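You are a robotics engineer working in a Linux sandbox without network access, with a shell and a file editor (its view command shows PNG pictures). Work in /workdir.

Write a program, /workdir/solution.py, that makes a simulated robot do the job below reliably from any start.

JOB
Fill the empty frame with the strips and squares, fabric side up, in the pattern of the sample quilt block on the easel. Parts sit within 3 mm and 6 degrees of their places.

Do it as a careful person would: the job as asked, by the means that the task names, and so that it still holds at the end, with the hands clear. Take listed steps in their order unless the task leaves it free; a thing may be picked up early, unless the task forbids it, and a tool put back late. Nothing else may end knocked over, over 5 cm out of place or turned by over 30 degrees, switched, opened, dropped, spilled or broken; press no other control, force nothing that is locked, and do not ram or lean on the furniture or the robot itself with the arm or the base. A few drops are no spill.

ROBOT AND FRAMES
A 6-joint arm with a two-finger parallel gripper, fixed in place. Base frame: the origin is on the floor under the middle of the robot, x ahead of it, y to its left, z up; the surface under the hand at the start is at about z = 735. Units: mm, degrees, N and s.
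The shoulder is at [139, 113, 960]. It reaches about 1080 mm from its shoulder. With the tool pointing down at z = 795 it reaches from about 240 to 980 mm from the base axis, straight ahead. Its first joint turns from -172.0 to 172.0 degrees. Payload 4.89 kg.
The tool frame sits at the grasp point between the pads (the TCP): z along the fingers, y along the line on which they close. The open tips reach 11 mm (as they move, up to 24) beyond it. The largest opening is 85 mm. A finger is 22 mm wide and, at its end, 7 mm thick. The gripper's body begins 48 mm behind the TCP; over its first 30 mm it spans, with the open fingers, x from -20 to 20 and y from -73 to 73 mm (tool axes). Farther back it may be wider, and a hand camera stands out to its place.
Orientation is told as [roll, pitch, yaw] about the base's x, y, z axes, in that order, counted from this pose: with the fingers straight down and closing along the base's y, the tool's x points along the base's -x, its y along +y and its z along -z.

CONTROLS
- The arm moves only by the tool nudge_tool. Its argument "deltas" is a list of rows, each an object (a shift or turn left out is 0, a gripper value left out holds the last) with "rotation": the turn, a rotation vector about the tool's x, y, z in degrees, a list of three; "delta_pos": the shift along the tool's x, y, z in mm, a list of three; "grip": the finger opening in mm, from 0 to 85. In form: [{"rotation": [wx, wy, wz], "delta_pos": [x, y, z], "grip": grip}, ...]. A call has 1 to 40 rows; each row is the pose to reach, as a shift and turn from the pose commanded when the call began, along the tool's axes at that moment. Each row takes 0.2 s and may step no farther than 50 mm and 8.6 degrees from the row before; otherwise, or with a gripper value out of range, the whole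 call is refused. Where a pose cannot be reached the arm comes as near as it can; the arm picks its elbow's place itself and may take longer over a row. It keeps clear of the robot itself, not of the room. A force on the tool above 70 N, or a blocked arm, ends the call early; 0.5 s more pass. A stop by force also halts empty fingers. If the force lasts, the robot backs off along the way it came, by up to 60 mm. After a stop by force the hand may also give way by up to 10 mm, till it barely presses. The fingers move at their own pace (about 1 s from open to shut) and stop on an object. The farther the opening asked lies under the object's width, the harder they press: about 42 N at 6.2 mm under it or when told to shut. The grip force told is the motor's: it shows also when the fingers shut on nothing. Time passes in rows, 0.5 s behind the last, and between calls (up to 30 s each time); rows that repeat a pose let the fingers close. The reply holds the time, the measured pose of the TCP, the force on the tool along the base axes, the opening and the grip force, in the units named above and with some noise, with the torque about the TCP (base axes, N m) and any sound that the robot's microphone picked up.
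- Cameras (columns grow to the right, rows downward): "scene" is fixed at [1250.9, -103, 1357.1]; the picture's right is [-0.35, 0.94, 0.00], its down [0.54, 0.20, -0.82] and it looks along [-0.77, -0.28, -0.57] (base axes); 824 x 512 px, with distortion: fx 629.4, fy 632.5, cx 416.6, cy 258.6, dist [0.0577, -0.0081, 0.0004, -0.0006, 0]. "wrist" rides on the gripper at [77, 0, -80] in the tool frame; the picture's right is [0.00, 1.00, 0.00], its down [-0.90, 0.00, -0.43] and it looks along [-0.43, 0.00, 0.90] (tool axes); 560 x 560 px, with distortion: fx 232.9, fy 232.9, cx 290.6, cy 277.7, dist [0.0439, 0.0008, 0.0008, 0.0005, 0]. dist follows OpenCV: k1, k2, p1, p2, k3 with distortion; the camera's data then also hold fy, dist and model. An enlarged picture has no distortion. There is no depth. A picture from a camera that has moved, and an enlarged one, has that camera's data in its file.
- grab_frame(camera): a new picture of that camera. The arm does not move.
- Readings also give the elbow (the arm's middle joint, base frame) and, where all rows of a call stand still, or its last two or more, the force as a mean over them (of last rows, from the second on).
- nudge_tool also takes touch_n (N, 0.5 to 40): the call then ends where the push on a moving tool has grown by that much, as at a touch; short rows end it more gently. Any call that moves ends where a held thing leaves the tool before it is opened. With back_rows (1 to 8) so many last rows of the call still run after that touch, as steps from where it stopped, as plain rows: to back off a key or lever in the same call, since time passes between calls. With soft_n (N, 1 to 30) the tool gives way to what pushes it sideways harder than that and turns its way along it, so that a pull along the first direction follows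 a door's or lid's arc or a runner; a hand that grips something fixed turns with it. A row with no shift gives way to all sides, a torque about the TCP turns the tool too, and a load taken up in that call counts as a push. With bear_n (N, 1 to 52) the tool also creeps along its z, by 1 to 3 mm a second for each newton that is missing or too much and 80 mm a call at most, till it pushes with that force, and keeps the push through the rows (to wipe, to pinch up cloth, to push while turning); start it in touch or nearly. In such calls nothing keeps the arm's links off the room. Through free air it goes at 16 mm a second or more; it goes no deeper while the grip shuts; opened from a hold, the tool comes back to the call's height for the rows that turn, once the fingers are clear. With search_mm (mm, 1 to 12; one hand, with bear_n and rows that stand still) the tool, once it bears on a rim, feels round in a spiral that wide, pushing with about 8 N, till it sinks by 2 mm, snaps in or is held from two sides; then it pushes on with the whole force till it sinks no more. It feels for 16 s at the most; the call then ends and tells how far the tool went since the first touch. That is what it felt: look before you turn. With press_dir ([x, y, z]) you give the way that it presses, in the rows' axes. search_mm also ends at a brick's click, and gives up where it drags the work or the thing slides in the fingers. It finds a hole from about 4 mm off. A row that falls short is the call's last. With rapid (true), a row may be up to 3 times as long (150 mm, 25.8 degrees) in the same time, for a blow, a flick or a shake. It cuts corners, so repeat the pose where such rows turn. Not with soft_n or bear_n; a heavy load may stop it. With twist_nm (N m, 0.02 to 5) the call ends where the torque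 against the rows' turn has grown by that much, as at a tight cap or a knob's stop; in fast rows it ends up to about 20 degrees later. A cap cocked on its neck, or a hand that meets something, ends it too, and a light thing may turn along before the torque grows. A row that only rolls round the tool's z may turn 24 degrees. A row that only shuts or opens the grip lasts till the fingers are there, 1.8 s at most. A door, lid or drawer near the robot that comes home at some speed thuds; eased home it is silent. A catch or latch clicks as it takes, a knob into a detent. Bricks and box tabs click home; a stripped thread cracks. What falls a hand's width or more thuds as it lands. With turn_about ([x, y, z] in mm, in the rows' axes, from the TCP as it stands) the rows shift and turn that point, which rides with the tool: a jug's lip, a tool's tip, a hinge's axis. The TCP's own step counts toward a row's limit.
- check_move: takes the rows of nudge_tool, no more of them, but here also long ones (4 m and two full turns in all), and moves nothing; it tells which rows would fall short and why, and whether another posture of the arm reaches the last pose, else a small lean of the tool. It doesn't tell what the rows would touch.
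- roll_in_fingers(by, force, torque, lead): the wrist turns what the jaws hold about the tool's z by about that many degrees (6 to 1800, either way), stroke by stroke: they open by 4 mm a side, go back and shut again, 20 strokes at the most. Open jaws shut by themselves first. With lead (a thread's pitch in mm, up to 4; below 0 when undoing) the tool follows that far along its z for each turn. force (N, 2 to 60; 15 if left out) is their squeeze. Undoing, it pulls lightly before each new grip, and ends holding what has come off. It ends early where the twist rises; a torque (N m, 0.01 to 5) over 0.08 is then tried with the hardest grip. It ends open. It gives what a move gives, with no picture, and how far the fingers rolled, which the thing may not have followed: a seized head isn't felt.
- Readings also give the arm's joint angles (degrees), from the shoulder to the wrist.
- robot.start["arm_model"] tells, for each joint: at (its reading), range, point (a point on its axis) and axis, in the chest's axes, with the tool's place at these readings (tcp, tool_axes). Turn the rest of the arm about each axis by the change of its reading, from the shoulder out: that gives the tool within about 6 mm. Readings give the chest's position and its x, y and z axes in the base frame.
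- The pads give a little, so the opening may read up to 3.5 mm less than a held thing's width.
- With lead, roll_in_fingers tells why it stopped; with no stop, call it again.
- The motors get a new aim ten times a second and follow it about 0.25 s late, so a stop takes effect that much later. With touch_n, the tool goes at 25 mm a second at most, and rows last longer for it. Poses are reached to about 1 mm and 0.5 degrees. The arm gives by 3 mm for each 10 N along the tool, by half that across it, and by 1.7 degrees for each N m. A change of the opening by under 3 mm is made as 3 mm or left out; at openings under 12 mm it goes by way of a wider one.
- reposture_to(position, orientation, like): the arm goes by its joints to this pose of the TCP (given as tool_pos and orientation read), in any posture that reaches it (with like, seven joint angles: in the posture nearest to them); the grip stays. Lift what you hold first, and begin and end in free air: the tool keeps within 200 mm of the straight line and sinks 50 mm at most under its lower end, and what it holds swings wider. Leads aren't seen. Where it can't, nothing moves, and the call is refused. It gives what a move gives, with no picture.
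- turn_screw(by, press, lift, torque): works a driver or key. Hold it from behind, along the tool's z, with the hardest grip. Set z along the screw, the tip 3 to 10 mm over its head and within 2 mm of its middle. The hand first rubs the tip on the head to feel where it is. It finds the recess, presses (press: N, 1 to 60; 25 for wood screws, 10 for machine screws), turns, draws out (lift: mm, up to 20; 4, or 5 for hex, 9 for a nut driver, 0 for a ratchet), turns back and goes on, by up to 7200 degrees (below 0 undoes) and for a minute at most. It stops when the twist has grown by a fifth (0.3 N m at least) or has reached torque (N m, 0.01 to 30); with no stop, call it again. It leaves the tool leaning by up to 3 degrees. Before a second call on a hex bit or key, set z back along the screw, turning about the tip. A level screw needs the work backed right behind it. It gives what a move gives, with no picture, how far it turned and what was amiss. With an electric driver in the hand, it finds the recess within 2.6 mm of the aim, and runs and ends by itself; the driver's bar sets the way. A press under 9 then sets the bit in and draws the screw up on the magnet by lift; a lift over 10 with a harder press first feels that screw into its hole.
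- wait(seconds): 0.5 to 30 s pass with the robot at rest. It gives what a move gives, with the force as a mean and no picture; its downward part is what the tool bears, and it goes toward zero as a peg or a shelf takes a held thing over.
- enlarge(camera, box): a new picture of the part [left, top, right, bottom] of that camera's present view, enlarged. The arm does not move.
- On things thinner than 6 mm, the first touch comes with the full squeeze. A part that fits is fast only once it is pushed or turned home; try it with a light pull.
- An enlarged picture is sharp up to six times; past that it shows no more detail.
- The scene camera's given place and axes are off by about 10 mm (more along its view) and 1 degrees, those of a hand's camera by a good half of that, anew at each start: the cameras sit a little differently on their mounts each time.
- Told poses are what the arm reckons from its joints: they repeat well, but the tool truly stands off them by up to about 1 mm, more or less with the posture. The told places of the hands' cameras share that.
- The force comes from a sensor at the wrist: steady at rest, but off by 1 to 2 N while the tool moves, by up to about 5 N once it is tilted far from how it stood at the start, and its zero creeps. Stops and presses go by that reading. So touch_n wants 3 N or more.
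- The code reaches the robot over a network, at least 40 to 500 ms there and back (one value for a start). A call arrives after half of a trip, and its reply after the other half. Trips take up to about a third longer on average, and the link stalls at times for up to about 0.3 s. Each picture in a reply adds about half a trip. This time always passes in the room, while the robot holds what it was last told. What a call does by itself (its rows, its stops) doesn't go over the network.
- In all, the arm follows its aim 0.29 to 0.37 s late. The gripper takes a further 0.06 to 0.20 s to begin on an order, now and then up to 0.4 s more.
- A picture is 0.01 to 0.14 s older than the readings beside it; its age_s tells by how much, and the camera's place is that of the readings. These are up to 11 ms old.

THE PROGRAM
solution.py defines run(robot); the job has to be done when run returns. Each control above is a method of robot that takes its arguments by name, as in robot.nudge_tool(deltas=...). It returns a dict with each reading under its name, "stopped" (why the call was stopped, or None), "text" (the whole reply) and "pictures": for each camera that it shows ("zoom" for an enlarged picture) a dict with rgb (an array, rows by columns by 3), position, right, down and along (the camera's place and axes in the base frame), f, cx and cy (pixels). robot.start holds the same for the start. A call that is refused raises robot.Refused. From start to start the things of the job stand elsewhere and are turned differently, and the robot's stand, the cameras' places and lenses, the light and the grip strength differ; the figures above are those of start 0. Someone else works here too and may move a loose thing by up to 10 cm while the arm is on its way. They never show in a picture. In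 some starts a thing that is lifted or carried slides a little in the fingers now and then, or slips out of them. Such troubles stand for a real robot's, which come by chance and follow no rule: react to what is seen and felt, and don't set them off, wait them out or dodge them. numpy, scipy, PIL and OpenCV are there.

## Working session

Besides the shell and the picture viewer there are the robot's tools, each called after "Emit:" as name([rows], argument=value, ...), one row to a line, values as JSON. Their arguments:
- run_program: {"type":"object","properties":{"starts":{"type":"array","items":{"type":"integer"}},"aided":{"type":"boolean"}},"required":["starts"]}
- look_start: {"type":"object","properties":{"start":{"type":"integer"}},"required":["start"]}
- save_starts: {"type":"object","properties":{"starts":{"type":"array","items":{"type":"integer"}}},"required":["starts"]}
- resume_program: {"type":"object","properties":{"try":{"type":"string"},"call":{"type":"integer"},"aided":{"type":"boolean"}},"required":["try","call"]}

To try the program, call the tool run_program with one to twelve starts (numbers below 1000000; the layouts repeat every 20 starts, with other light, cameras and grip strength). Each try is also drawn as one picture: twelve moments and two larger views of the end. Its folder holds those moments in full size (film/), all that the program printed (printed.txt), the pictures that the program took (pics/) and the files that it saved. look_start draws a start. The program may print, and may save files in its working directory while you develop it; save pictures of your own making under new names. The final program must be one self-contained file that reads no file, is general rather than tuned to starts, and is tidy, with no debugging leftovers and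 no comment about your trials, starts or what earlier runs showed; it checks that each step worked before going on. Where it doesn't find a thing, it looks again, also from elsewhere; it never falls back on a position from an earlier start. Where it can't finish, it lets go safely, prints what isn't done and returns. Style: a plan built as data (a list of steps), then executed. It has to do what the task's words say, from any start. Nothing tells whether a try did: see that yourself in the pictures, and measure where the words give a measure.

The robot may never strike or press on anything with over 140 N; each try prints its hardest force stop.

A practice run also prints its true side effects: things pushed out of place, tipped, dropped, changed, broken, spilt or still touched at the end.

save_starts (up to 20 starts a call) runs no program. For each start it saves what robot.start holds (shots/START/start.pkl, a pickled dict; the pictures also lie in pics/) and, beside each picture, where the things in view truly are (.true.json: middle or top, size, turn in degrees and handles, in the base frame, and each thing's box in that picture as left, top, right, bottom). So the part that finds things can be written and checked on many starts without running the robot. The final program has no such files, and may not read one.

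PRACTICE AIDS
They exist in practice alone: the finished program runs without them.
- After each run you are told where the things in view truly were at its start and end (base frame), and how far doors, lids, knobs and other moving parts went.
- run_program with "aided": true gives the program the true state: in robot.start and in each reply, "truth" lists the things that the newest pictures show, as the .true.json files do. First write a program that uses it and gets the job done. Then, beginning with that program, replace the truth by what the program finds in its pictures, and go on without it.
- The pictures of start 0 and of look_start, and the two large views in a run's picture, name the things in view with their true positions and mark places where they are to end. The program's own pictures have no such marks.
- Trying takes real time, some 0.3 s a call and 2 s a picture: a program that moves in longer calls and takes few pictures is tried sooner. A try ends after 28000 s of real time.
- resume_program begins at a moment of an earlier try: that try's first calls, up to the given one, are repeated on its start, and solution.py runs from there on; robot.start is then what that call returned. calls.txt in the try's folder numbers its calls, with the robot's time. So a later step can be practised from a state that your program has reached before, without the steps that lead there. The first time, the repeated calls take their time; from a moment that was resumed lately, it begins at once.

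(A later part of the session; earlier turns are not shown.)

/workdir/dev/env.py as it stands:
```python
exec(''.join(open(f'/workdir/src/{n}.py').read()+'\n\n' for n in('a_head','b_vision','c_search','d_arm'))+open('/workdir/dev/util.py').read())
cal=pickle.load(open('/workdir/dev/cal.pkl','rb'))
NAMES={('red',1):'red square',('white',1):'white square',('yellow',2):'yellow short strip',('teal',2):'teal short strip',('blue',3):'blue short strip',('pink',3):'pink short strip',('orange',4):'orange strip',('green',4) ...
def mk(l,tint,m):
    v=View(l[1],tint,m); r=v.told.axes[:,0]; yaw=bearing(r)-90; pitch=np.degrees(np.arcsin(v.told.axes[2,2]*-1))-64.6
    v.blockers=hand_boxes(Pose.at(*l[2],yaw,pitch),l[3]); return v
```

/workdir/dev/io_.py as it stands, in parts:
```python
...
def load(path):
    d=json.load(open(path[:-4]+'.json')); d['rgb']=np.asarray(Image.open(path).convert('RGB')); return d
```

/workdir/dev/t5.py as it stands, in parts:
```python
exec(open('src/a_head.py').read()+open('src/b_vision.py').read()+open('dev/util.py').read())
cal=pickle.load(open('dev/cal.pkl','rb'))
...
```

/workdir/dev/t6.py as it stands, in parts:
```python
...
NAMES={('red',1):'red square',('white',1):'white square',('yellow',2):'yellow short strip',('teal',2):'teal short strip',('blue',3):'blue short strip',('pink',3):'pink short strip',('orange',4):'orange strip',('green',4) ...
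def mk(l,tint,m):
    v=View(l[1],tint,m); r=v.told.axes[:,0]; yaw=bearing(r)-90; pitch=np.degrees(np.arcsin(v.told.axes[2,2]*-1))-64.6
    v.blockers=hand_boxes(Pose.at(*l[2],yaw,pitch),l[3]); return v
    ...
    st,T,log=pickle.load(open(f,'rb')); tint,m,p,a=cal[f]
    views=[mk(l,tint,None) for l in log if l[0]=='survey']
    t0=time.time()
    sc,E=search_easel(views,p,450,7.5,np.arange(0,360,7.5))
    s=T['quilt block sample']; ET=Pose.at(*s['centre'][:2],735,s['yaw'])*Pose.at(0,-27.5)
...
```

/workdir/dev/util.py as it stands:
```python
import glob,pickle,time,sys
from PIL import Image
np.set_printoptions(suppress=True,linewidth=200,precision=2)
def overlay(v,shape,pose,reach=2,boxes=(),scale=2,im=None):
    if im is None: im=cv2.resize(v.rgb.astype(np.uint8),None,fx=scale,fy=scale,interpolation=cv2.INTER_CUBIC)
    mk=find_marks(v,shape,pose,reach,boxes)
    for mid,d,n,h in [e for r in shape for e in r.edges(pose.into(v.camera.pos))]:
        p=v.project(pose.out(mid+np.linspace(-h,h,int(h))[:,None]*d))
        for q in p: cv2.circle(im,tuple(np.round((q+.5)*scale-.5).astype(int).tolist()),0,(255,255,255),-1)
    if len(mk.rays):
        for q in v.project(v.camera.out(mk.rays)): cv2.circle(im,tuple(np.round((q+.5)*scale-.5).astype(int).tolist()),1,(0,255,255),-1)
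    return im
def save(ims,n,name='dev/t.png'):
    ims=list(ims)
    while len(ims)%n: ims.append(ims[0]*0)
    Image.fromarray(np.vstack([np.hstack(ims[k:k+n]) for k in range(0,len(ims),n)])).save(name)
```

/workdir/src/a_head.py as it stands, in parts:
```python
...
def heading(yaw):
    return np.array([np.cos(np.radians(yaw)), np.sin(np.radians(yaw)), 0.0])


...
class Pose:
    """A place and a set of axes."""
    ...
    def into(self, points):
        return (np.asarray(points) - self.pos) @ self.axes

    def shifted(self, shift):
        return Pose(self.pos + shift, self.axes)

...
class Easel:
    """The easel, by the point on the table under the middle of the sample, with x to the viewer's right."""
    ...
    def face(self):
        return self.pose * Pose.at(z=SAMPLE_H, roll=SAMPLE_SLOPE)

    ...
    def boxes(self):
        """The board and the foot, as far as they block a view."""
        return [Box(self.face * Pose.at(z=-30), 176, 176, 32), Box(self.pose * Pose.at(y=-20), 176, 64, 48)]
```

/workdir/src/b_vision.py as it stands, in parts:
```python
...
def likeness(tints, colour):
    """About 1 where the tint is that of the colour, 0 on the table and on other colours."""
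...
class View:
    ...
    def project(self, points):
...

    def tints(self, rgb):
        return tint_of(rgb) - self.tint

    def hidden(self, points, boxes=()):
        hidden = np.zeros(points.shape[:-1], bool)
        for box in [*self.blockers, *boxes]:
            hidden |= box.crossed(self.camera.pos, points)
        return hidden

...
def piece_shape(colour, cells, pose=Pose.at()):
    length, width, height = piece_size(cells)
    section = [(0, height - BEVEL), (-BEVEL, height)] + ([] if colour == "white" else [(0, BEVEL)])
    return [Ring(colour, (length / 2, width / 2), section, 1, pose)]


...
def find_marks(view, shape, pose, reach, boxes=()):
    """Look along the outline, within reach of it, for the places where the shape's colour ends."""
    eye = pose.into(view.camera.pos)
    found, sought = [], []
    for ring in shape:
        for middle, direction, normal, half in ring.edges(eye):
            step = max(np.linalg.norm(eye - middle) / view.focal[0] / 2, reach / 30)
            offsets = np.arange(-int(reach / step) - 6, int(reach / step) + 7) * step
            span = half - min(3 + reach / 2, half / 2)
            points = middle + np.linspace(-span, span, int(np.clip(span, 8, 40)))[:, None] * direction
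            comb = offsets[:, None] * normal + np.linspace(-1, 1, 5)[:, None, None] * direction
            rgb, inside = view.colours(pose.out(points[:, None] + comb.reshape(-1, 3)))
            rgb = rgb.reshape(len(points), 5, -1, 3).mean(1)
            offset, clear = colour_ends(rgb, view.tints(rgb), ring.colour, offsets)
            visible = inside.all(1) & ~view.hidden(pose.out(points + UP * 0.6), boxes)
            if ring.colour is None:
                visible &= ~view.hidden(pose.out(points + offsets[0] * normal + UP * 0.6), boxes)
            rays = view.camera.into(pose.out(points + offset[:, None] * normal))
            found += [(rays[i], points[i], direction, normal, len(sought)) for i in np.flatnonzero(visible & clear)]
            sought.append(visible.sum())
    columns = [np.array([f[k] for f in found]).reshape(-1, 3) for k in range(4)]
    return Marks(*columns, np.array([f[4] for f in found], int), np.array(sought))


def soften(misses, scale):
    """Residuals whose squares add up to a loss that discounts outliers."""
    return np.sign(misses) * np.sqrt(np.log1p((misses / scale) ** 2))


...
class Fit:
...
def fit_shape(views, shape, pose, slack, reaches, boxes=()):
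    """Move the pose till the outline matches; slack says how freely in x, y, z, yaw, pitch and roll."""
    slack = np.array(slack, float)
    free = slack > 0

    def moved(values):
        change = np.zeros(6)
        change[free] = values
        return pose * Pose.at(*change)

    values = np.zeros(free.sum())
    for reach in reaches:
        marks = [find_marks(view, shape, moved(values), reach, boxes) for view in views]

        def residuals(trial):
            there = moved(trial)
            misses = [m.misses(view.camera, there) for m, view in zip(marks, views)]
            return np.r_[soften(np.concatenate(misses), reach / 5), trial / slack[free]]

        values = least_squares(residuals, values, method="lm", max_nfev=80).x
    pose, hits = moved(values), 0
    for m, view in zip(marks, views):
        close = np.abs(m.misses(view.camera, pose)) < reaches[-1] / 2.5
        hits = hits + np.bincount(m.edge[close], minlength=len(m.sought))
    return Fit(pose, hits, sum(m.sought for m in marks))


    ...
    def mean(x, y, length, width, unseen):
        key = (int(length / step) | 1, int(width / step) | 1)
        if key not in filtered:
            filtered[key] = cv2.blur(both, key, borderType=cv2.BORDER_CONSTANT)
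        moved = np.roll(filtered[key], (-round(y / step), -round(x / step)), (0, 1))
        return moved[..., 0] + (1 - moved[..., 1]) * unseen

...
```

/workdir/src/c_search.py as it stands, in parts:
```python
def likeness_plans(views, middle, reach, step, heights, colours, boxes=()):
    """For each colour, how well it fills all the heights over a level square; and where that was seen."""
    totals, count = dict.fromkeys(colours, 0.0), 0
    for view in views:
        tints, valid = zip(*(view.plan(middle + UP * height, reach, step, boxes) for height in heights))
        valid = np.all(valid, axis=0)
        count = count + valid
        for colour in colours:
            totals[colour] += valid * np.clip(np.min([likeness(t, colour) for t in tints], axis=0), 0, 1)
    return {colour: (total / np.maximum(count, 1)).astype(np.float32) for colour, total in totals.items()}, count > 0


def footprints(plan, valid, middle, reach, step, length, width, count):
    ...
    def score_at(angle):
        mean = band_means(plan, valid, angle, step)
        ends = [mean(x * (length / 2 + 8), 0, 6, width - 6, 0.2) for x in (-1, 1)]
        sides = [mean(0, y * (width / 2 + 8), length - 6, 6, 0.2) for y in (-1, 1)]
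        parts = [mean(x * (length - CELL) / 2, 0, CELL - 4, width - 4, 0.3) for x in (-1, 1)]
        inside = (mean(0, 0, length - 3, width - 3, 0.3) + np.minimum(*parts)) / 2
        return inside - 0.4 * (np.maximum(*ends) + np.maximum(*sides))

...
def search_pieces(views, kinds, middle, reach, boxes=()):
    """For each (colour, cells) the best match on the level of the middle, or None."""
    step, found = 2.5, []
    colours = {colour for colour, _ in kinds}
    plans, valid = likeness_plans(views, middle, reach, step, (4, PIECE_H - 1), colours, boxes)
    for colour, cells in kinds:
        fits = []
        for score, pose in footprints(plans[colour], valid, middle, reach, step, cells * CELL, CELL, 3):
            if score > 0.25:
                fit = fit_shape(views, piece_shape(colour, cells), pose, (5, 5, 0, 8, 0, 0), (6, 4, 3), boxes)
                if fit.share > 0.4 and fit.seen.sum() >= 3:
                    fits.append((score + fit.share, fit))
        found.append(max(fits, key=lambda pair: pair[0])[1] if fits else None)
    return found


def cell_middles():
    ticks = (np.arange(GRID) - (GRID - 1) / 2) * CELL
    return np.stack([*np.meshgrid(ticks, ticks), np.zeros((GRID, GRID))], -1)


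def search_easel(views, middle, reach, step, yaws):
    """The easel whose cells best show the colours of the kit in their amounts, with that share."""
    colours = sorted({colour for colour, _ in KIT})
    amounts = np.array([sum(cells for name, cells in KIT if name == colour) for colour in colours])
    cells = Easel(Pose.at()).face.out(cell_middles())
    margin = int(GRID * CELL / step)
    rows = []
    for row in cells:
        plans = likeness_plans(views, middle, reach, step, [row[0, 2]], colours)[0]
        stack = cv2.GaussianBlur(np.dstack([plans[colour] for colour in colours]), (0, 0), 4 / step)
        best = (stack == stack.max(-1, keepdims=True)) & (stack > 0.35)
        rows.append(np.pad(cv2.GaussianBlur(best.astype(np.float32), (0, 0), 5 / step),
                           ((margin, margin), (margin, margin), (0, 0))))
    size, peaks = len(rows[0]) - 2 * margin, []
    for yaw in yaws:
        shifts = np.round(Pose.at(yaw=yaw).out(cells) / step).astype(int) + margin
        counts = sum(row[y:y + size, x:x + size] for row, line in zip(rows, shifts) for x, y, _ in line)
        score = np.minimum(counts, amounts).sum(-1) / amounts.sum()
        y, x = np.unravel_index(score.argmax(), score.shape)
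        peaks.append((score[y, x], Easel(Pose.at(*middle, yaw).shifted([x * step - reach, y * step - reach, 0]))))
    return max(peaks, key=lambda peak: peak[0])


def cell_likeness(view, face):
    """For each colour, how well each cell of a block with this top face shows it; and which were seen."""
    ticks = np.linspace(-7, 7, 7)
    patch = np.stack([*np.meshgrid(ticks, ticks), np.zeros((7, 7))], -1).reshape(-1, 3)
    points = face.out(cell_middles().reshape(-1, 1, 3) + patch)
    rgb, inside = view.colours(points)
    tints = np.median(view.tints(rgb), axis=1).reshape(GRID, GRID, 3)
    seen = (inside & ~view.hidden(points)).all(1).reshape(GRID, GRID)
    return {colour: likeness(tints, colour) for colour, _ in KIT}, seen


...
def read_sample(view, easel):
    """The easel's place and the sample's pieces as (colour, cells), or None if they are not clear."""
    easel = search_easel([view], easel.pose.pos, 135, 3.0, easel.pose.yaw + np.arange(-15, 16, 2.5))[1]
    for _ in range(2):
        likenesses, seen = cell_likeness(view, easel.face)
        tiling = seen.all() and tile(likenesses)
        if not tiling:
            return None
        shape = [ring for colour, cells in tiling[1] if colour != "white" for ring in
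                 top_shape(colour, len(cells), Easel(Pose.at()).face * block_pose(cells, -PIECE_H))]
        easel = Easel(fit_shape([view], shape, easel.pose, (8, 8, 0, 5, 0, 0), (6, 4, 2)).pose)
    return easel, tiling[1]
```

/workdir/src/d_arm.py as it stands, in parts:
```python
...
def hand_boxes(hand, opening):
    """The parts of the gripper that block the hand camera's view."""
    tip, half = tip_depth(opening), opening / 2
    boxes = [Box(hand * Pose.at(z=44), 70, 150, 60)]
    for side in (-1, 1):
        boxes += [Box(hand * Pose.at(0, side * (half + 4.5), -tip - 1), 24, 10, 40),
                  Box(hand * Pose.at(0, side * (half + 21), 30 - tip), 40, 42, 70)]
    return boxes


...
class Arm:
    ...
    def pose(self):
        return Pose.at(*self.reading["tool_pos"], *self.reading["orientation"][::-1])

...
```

View /workdir/dev/t.png

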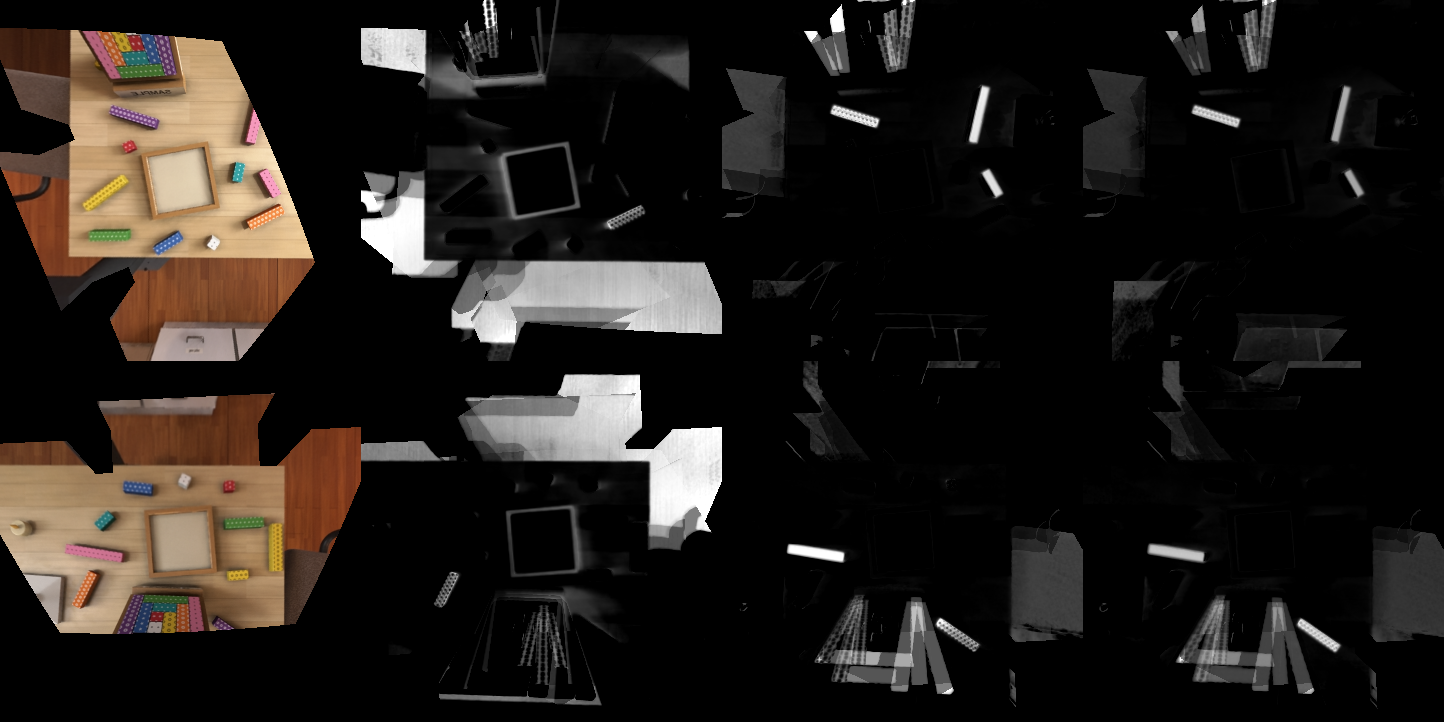

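```bash
cd /workdir && python3 - <<'E'
s=open('src/b_vision.py').read()
s=s.replace('''    def tints(self, rgb):''','''    def grain(self, point):
        """The size of a pixel at the point, in mm."""
        return np.linalg.norm(point - self.camera.pos) / self.focal[0]

    def tints(self, rgb):''')
s=s.replace("step = max(np.linalg.norm(eye - middle) / view.focal[0] / 2, reach / 30)","step = max(view.grain(pose.out(middle)) / 2, reach / 30)")
s=s.replace('''    values = np.zeros(free.sum())
    for reach in reaches:''','''    values, grain = np.zeros(free.sum()), max(view.grain(pose.pos) for view in views)
    for reach in reaches:''')
s=s.replace("soften(np.concatenate(misses), reach / 5)","soften(np.concatenate(misses), max(reach / 5, grain))")
s=s.replace("< reaches[-1] / 2.5","< max(reaches[-1] / 2.5, 1.2 * grain)")
open('src/b_vision.py','w').write(s)
s=open('src/c_search.py').read()
s=s.replace('''            totals[colour] += valid * np.clip(np.min([likeness(t, colour) for t in tints], axis=0), 0, 1)''','''            levels = [cv2.GaussianBlur(np.clip(likeness(t, colour), 0, 1), (0, 0), 2.5 / step) for t in tints]
            totals[colour] += valid * np.min(levels, axis=0)''')
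s=s.replace("6, width - 6, 0.2)","6, width - 6, 0.4)").replace("length - 6, 6, 0.2)","length - 6, 6, 0.4)")
s=s.replace("inside - 0.4 * (np.maximum(*ends) + np.maximum(*sides))","inside - 0.55 * (np.maximum(*ends) + np.maximum(*sides))")
s=s.replace("cells * CELL, CELL, 3):","cells * CELL, CELL, 4):").replace("score > 0.25","score > 0.2").replace("fit.share > 0.4 and","fit.share > 0.5 and")
a=s.index('def search_easel'); b=s.index('def cell_likeness')
s=s[:a]+'''def search_easel(views, middle, reach, step, yaws):
    """The (score, easel) whose square best shows the colours of the kit in their amounts, and none round it."""
    colours = sorted({colour for colour, _ in KIT})
    amounts = 4 * np.array([sum(cells for name, cells in KIT if name == colour) for colour in colours])
    unlike_wood = np.array([colour not in ("orange", "red", "white") for colour in colours], np.float32)
    ticks = (np.arange(2 * GRID + 2) - GRID - 0.5) * CELL / 2
    points = Easel(Pose.at()).face.out(np.stack([*np.meshgrid(ticks, ticks), np.zeros((len(ticks),) * 2)], -1))
    margin, inner, outer = int(130 / step), [], []
    for row in points:
        plans = likeness_plans(views, middle, reach + margin * step, step, [row[0, 2]], colours)[0]
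        stack = np.dstack([plans[colour] for colour in colours])
        inner.append(stack ** 4 / (np.sum(stack ** 4, -1, keepdims=True) + 0.02))
        outer.append(inner[-1] @ unlike_wood)
    size, peaks = len(inner[0]) - 2 * margin, []
    for yaw in yaws:
        counts = spill = 0
        for (row, col), _ in np.ndenumerate(points[..., 0]):
            x, y, _ = np.round(Pose.out(turn := Pose.at(yaw=yaw), points[row, col]) / step).astype(int) + margin
            if {row, col} & {0, len(ticks) - 1}:
                spill = spill + outer[row][y:y + size, x:x + size]
            else:
                counts = counts + inner[row][y:y + size, x:x + size]
        score = (np.minimum(counts, amounts).sum(-1) - spill) / amounts.sum()
        y, x = np.unravel_index(score.argmax(), score.shape)
        peaks.append((score[y, x], Easel(Pose.at(*middle, yaw).shifted([x * step - reach, y * step - reach, 0]))))
    return max(peaks, key=lambda peak: peak[0])


'''+s[b:]
s=s.replace('''        for (row, col), _ in np.ndenumerate(points[..., 0]):
            x, y, _ = np.round(Pose.out(turn := Pose.at(yaw=yaw), points[row, col]) / step).astype(int) + margin
''','''        shifts = np.round(Pose.at(yaw=yaw).out(points) / step).astype(int) + margin
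        for row, col in np.ndindex(len(ticks), len(ticks)):
            x, y, _ = shifts[row, col]
''')
s=s.replace("easel.pose.pos, 135, 3.0, easel.pose.yaw + np.arange(-15, 16, 2.5))","easel.pose.pos, 45, 3.0, easel.pose.yaw + np.arange(-30, 31, 2.5))")
open('src/c_search.py','w').write(s)
s=open('dev/t6.py').read()
s=s.replace("mk(l,tint,None)","mk(l,tint,m)").replace("p,450,7.5,np","p,375,7.5,np")
open('dev/t6.py','w').write(s)
E
(python3 dev/t6.py 0 > /tmp/o0 2>&1 & python3 dev/t6.py 1 > /tmp/o1 2>&1; wait); cat /tmp/o0 /tmp/o1
```

```text
20 easel 0.73 [ 1. -3.] -2 0.9 UNREAD 3.6
    re1:2,0.71 wh1:3,1.00 ye2:2,0.93 te2:2,0.83 bl3:2,0.86 pi3:3,0.91 or4:2,0.82 gr4:2,0.59 pu5:2,0.93 ye5:1,0.98 pi6:6,0.76
22 easel 0.74 [ -3. -18.] -17 0.8 UNREAD 3.6
    re1:2,0.96 wh1:1,1.00 ye2:1,0.86 te2:1,0.95 bl3:2,0.75 pi3:1,0.73 or4:0,0.77 gr4:1,0.92 pu5:1,0.89 ye5:0,0.93 pi6:4,0.77
26 easel 0.74 [2. 1.] 6 0.9 [-0.4  0.5] 0.5 yyyyyp/ppppop/pbwyop/pbryop/pbttop/pggggp 3.5
    re1:2,0.95 wh1:2,0.84 ye2:1,0.92 te2:1,0.91 bl3:1,0.94 pi3:306,0.86 or4:3,0.85 gr4:2,0.80 pu5:2,0.51 ye5:2,0.86 pi6:4,0.87
30 easel 0.59 [ -5. -10.] -8 0.8 UNREAD 3.8
    re1:1,0.88 wh1:1,0.98 ye2:2,0.95 te2:2,0.82 bl3:1,0.87 pi3:3,0.61 or4:1,0.98 gr4:3,0.98 pu5:2,0.72 ye5:3,0.99 pi6:6,0.82
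32 easel 0.81 [4. 2.] 1 0.8 [-0.2  1.4] -0.5 yyyyyp/ppppop/pbwyop/pbryop/pbttop/pggggp 3.7
    re1:2,0.89 wh1:5,1.00 ye2:3,0.98 te2:1,0.99 bl3:4,0.82 pi3:1,0.92 or4:3,0.76 gr4:3,1.00 pu5:3,0.92 ye5:3,0.97 pi6:517,0.89
36 easel 0.63 [-23.  -8.] 7 0.8 UNREAD 3.7
    re1:1,0.82 wh1:1,1.00 ye2:1,0.85 te2:2,0.96 bl3:2,0.92 pi3:4,0.64 or4:2,0.81 gr4:1,0.67 pu5:1,0.96 ye5:0,0.97 pi6:533,0.74
21 easel 0.61 [  5. -24.] -167 0.9 UNREAD 3.3
    re1:1,0.97 wh1:1,0.98 ye2:1,0.96 te2:2,1.00 bl3:NONE pi3:1,0.65 or4:2,0.80 gr4:1,0.95 pu5:1,0.53 ye5:2,0.99 pi6:1,0.78
25 easel 0.61 [ -2. -21.] -8 0.8 UNREAD 3.5
    re1:1,0.93 wh1:1,1.00 ye2:2,0.92 te2:2,0.75 bl3:1,0.89 pi3:1,0.93 or4:3,0.99 gr4:1,0.98 pu5:0,0.98 ye5:1,0.99 pi6:1,0.65
28 easel 0.71 [-2. -1.] -6 0.9 [ 0.3 -1.7] -0.5 yyyyyp/ppppop/pbwyop/pbryop/pbttop/pggggp 3.7
    re1:2,0.93 wh1:1,1.00 ye2:1,0.96 te2:1,0.83 bl3:2,0.76 pi3:2,0.92 or4:0,0.87 gr4:2,0.90 pu5:2,0.88 ye5:2,0.96 pi6:4,0.72
31 easel 0.63 [ -6. -16.] -4 0.8 [-0.2 -1.3] -0.9 yyyyyp/ppppop/pbwyop/pbryop/pbttop/pggggp 3.7
    re1:1,0.73 wh1:1,1.00 ye2:1,0.84 te2:1,0.94 bl3:1,0.86 pi3:1,0.78 or4:2,0.96 gr4:1,0.97 pu5:1,0.60 ye5:1,0.98 pi6:5,0.77
33 easel 0.53 [ 12. -40.] -158 0.8 UNREAD 3.6
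    re1:2,0.79 wh1:2,1.00 ye2:2,0.96 te2:3,0.82 bl3:1,0.82 pi3:4,0.81 or4:2,0.99 gr4:2,0.86 pu5:2,0.67 ye5:1,0.99 pi6:4,0.82
37 easel 0.75 [-4. -6.] -4 0.8 [-1.2 -0.6] 0.2 yyyyyp/ppppop/pbwyop/pbryop/pbttop/pggggp 3.6
    re1:2,0.94 wh1:1,0.87 ye2:3,0.97 te2:1,0.82 bl3:1,0.84 pi3:2,0.66 or4:1,0.86 gr4:1,0.97 pu5:2,0.64 ye5:0,0.94 pi6:2,0.51
```

```bash
cd /workdir && cat > dev/t7.py <<'E'
exec(open('dev/env.py').read())
ims=[];ims2=[]
G='YYYYYP/VpppOP/VBWyOP/VBRyOP/VBTTOP/VGGGGP'.split('/')[::-1]
G=np.array([list(r) for r in G])
for n in (20,22,30,36,21,33):
    f=[f for f in cal if f'start{n}' in f][0]
    st,T,log=pickle.load(open(f,'rb')); tint,m,p,a=cal[f]
    s=T['quilt block sample']; E=Easel(Pose.at(*s['centre'][:2],735,s['yaw'])*Pose.at(0,-27.5))
    views=[mk(l,tint,m) for l in log if l[0] in('survey','sample')]
    ticks=np.arange(-110,111,1.); pts=E.face.out(np.stack([*np.meshgrid(ticks,-ticks),np.zeros((len(ticks),)*2)],-1))
    for v in views:
        rgb,ins=v.colours(pts); ims.append((rgb*(0.3+0.7*(ins&~v.hidden(pts)))[...,None]).astype(np.uint8))
    v=views[-1]
    ticks = np.linspace(-7, 7, 7)
    patch = np.stack([*np.meshgrid(ticks, ticks), np.zeros((7, 7))], -1).reshape(-1, 3)
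    t=np.median(v.tints(v.colours(E.face.out(cell_middles().reshape(-1, 1, 3) + patch))[0]),1).reshape(6,6,3)
    print(n,*[c+str(t[G==c].mean(0)) for c in 'RWYTBPOGV'])
ims=np.array(ims).reshape(6,5,*ims[0].shape).transpose(1,0,2,3,4).reshape(-1,*ims[0].shape)
save(ims,6)
E
python3 dev/t7.py
```

```text
20 R[ 1.08 -0.34  4.06] W[-0.13 -0.26  5.13] Y[0.01 0.97 4.6 ] T[-1.21 -0.28  4.25] B[-0.62 -0.77  4.25] P[ 0.42 -0.51  4.77] O[0.52 0.53 4.35] G[-0.68  0.54  4.17] V[ 0.34 -0.89  4.26]
22 R[ 1.16 -0.32  3.74] W[-0.11 -0.23  4.86] Y[0.04 1.03 4.32] T[-1.26 -0.27  3.94] B[-0.63 -0.77  3.96] P[ 0.44 -0.49  4.49] O[0.55 0.61 4.05] G[-0.68  0.58  3.87] V[ 0.39 -0.9   3.99]
30 R[ 1.19 -0.27  3.87] W[-0.08 -0.2   4.97] Y[0.09 1.06 4.43] T[-1.17 -0.24  4.11] B[-0.57 -0.73  4.08] P[ 0.48 -0.46  4.62] O[0.59 0.61 4.19] G[-0.63  0.6   4.  ] V[ 0.42 -0.85  4.08]
36 R[ 1.32 -0.19  3.63] W[ 0.02 -0.13  4.76] Y[0.18 1.27 4.13] T[-1.09 -0.16  3.89] B[-0.48 -0.67  3.88] P[ 0.58 -0.38  4.42] O[0.67 0.74 3.97] G[-0.53  0.73  3.82] V[ 0.51 -0.79  3.89]
21 R[ 1.16 -0.28  3.87] W[-0.11 -0.21  4.96] Y[0.05 1.08 4.42] T[-1.22 -0.25  4.08] B[-0.59 -0.75  4.08] P[ 0.45 -0.46  4.61] O[0.56 0.65 4.16] G[-0.66  0.6   3.99] V[ 0.39 -0.86  4.1 ]
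33 R[ 1.13 -0.32  3.84] W[-0.12 -0.22  4.91] Y[0.03 1.02 4.37] T[-1.24 -0.27  4.06] B[-0.62 -0.75  4.05] P[ 0.43 -0.49  4.56] O[0.53 0.54 4.14] G[-0.67  0.55  3.95] V[ 0.34 -0.85  4.07]
```

View /workdir/dev/t.png

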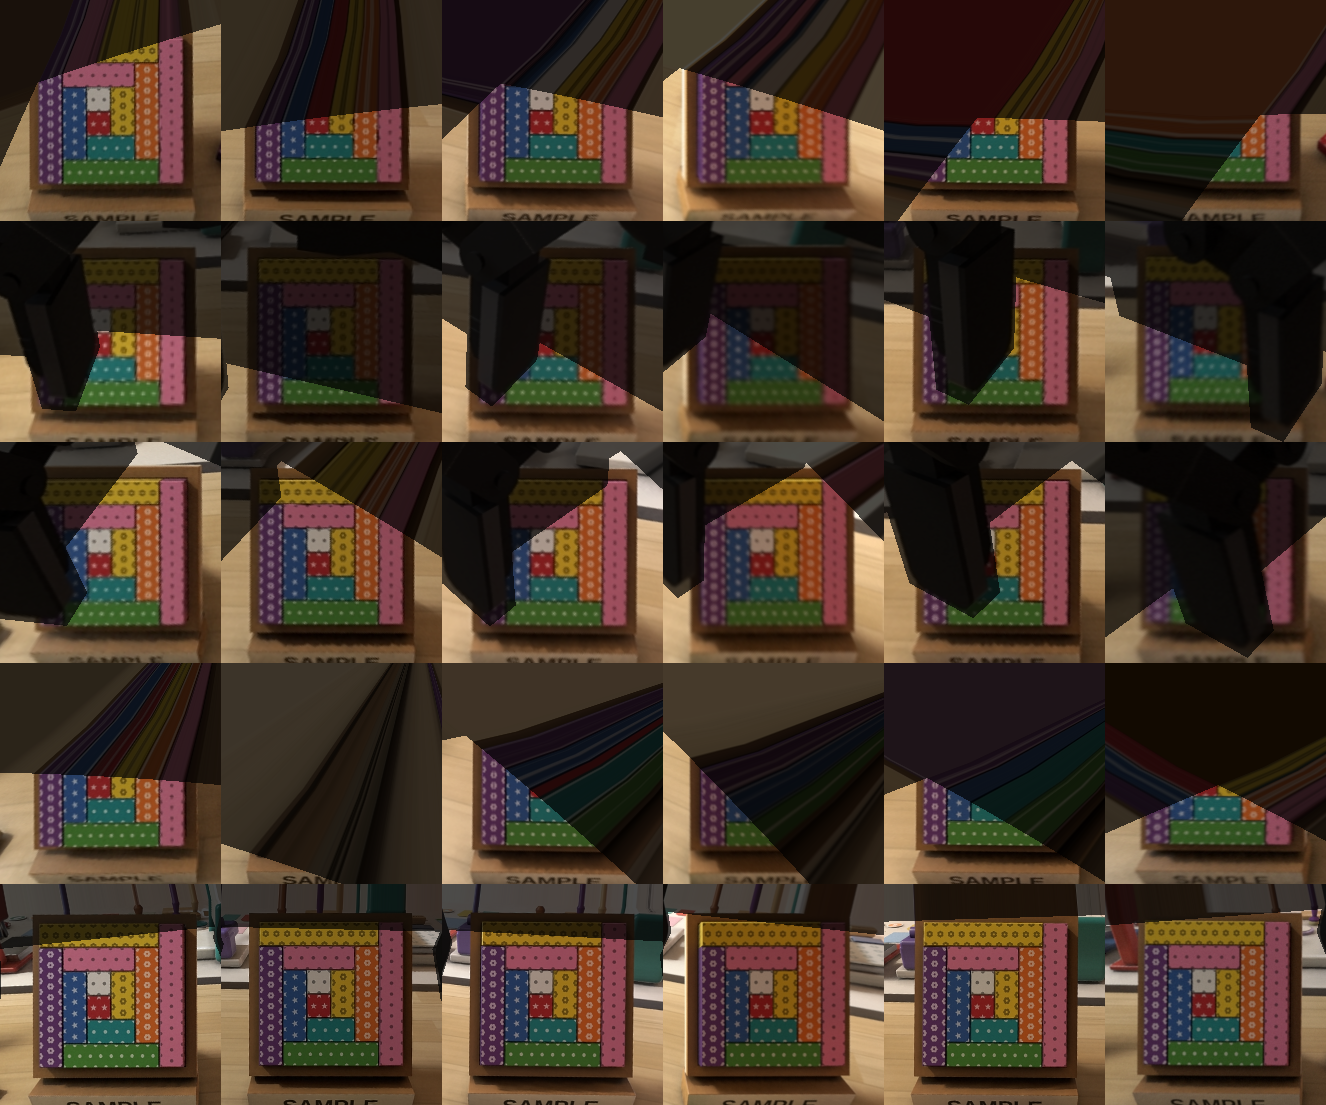

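```bash
cd /workdir && sed -i 's/boxes = \[Box(hand \* Pose.at(z=44), 70, 150, 60)\]/boxes = [Box(hand * Pose.at(z=46), 44, 150, 60)]/' src/d_arm.py && cat > dev/t7.py <<'E'
exec(open('dev/env.py').read())
ims=[]
for n,k in ((20,('pink',6)),(32,('pink',6)),(36,('pink',6)),(21,('blue',3)),(26,('pink',3))):
    f=[f for f in cal if f'start{n}' in f][0]
    st,T,log=pickle.load(open(f,'rb')); tint,m,p,a=cal[f]
    s=T['quilt block sample']; E=Easel(Pose.at(*s['centre'][:2],735,s['yaw'])*Pose.at(0,-27.5))
    views=[mk(l,tint,m) for l in log if l[0] in('survey',)]
    fit=search_pieces(views,[k],p,480,E.boxes())[0]
    t=T[NAMES[k]]; pose=fit.pose if fit else Pose.at(*t['centre'][:2],735,t['yaw'])
    print(n,pose.pos,t['centre'],fit and (fit.hits,fit.sought))
    for v in views:
        im=overlay(v,piece_shape(*k),pose,3,E.boxes(),scale=3); c=((v.project(pose.pos)*3).clip(130,1680-130)).astype(int)
        ims.append(im[c[1]-130:c[1]+130,c[0]-130:c[0]+130])
ims=np.array(ims).reshape(5,4,*ims[0].shape).transpose(1,0,2,3,4).reshape(-1,*ims[0].shape)
save(ims,5)
E
python3 dev/t7.py
```

```text
20 [ 762.23 -293.17  735.  ] [756.0, -294.0, 744.0] (array([ 0, 94, 26, 78]), array([ 16,  96,  32, 116]))
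32 [ 605.27 -325.64  735.  ] [703.0, 182.0, 744.0] (array([20, 82,  0, 83]), array([24, 92,  4, 88]))
36 [ 228.4  -739.96  735.  ] [733.0, -569.0, 744.0] (array([  0, 123,  24, 113]), array([ 32, 146,  24, 147]))
21 [ 655. -403.  735.] [655.0, -403.0, 744.0] None
26 [189.37 503.15 735.  ] [284.0, 794.0, 744.0] (array([ 16, 122,   0, 122]), array([ 32, 124,  24, 124]))
```

View /workdir/dev/t.png

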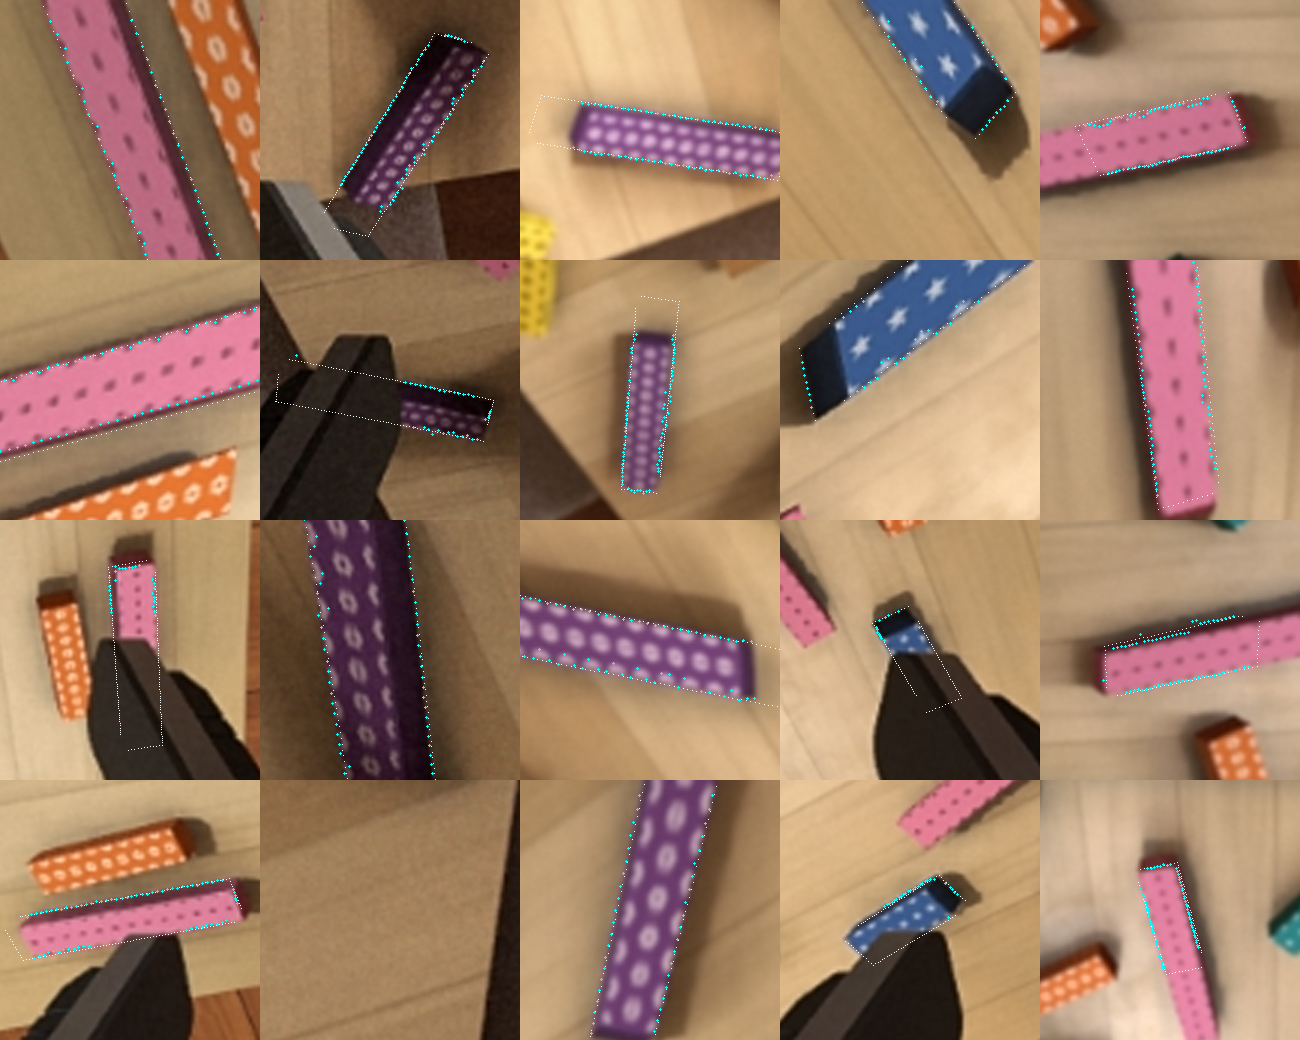

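```bash
cd /workdir && cat > dev/t7.py <<'E'
exec(open('dev/env.py').read())
from collections import defaultdict
top=defaultdict(list); side=defaultdict(list)
for f in cal:
    st,T,log=pickle.load(open(f,'rb')); tint,m,p,a=cal[f]
    for l in log:
        if l[0]=='sample': continue
        v=mk(l,tint,m)
        for k,n in NAMES.items():
            if n not in T: continue
            t=T[n]; P=Pose.at(*t['centre'][:2],735,t['yaw']); L=k[1]*12
            if v.grain(P.pos)>1.8: continue
            g=np.stack([*np.meshgrid(np.linspace(4-L,L-4,20),np.linspace(-8,8,9)),np.full((9,20),18)],-1)
            rgb,ins=v.colours(P.out(g))
            if not (ins&~v.hidden(P.out(g))).all(): continue
            top[k[0]].append(np.median(v.tints(rgb).reshape(-1,3),0))
            eye=P.into(v.camera.pos)
            for s in range(4):
                n_=heading(90*s); h=(L,12)[s%2]; w=(12,L)[s%2]
                if (eye@n_-h)/eye[2]<0.45: continue
                g=n_*h+np.linspace(4-w,w-4,9)[:,None,None]*heading(90*s+90)+np.linspace(7,11,3)[:,None]*UP
                side[k[0]].append(np.median(v.tints(v.colours(P.out(g))[0]).reshape(-1,3),0))
for c in top:
    a,b=np.array(top[c]),np.array(side[c])
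    print(c,TINTS[c],'top',np.percentile(a,[5,50,95],axis=0).T.round(2).tolist(),'side',np.percentile(b,[5,50,95],axis=0).T.round(2).tolist(),'like',np.percentile(likeness(b,c),[5,25,50]))
E
python3 dev/t7.py
```

```text
teal (-1.17, -0.29) top [[-1.3, -1.23, -1.18], [-0.33, -0.3, -0.27], [4.18, 4.46, 4.78]] side [[-1.17, -0.86, -0.73], [-0.31, -0.09, -0.02], [3.28, 3.62, 4.05]] like [0.6  0.65 0.71]
red (0.97, -0.31) top [[0.98, 1.08, 1.12], [-0.35, -0.33, -0.3], [3.98, 4.25, 4.51]] side [[0.89, 1.0, 1.18], [-0.36, -0.27, 0.03], [3.1, 3.65, 3.94]] like [0.72 0.86 0.97]
green (-0.64, 0.49) top [[-0.7, -0.67, -0.63], [0.45, 0.5, 0.53], [4.13, 4.31, 4.68]] side [[-0.74, -0.66, -0.58], [0.49, 0.51, 0.53], [3.41, 3.5, 3.59]] like [0.97 0.97 0.98]
yellow (0.01, 0.86) top [[-0.03, 0.02, 0.07], [0.85, 0.93, 1.02], [4.48, 4.75, 4.9]] side [[-0.01, 0.08, 0.2], [0.88, 0.98, 1.3], [3.54, 3.81, 4.43]] like [1. 1. 1.]
blue (-0.57, -0.74) top [[-0.64, -0.61, -0.55], [-0.8, -0.79, -0.74], [4.39, 4.44, 4.61]] side [[-0.28, -0.28, -0.28], [-0.47, -0.47, -0.47], [3.34, 3.34, 3.34]] like [0.58 0.58 0.58]
pink (0.33, -0.5) top [[0.22, 0.36, 0.4], [-0.53, -0.51, -0.45], [4.85, 5.0, 5.36]] side [[0.39, 0.43, 0.49], [-0.42, -0.27, -0.2], [4.17, 4.42, 4.44]] like [0.3  0.35 0.42]
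orange (0.42, 0.4) top [[0.42, 0.47, 0.5], [0.38, 0.46, 0.54], [4.38, 4.56, 4.7]] side [[0.55, 0.58, 0.64], [0.45, 0.57, 0.72], [3.45, 3.96, 4.13]] like [1. 1. 1.]Traceback (most recent call last):
  File "/workdir/dev/t7.py", line 25, in <module>
    print(c,TINTS[c],'top',np.percentile(a,[5,50,95],axis=0).T.round(2).tolist(),'side',np.percentile(b,[5,50,95],axis=0).T.round(2).tolist(),'like',np.percentile(likeness(b,c),[5,25,50]))
                                                                                        ~~~~~~~~~~~~~^^^^^^^^^^^^^^^^^^^^
    return _quantile_unchecked(
        a, q, axis, out, overwrite_input, method, keepdims, weights)
    return _ureduce(a,
                    func=_quantile_ureduce_func,
    ...<5 lines>...
                    overwrite_input=overwrite_input,
                    method=method)
    r = func(a, **kwargs)
    result = _quantile(arr,
                       quantiles=q,
    ...<2 lines>...
                       out=out,
                       weights=wgt)
    slices_having_nans = np.isnan(arr[-1, ...])
                                  ~~~^^^^^^^^^
IndexError: index -1 is out of bounds for axis 0 with size 0
```

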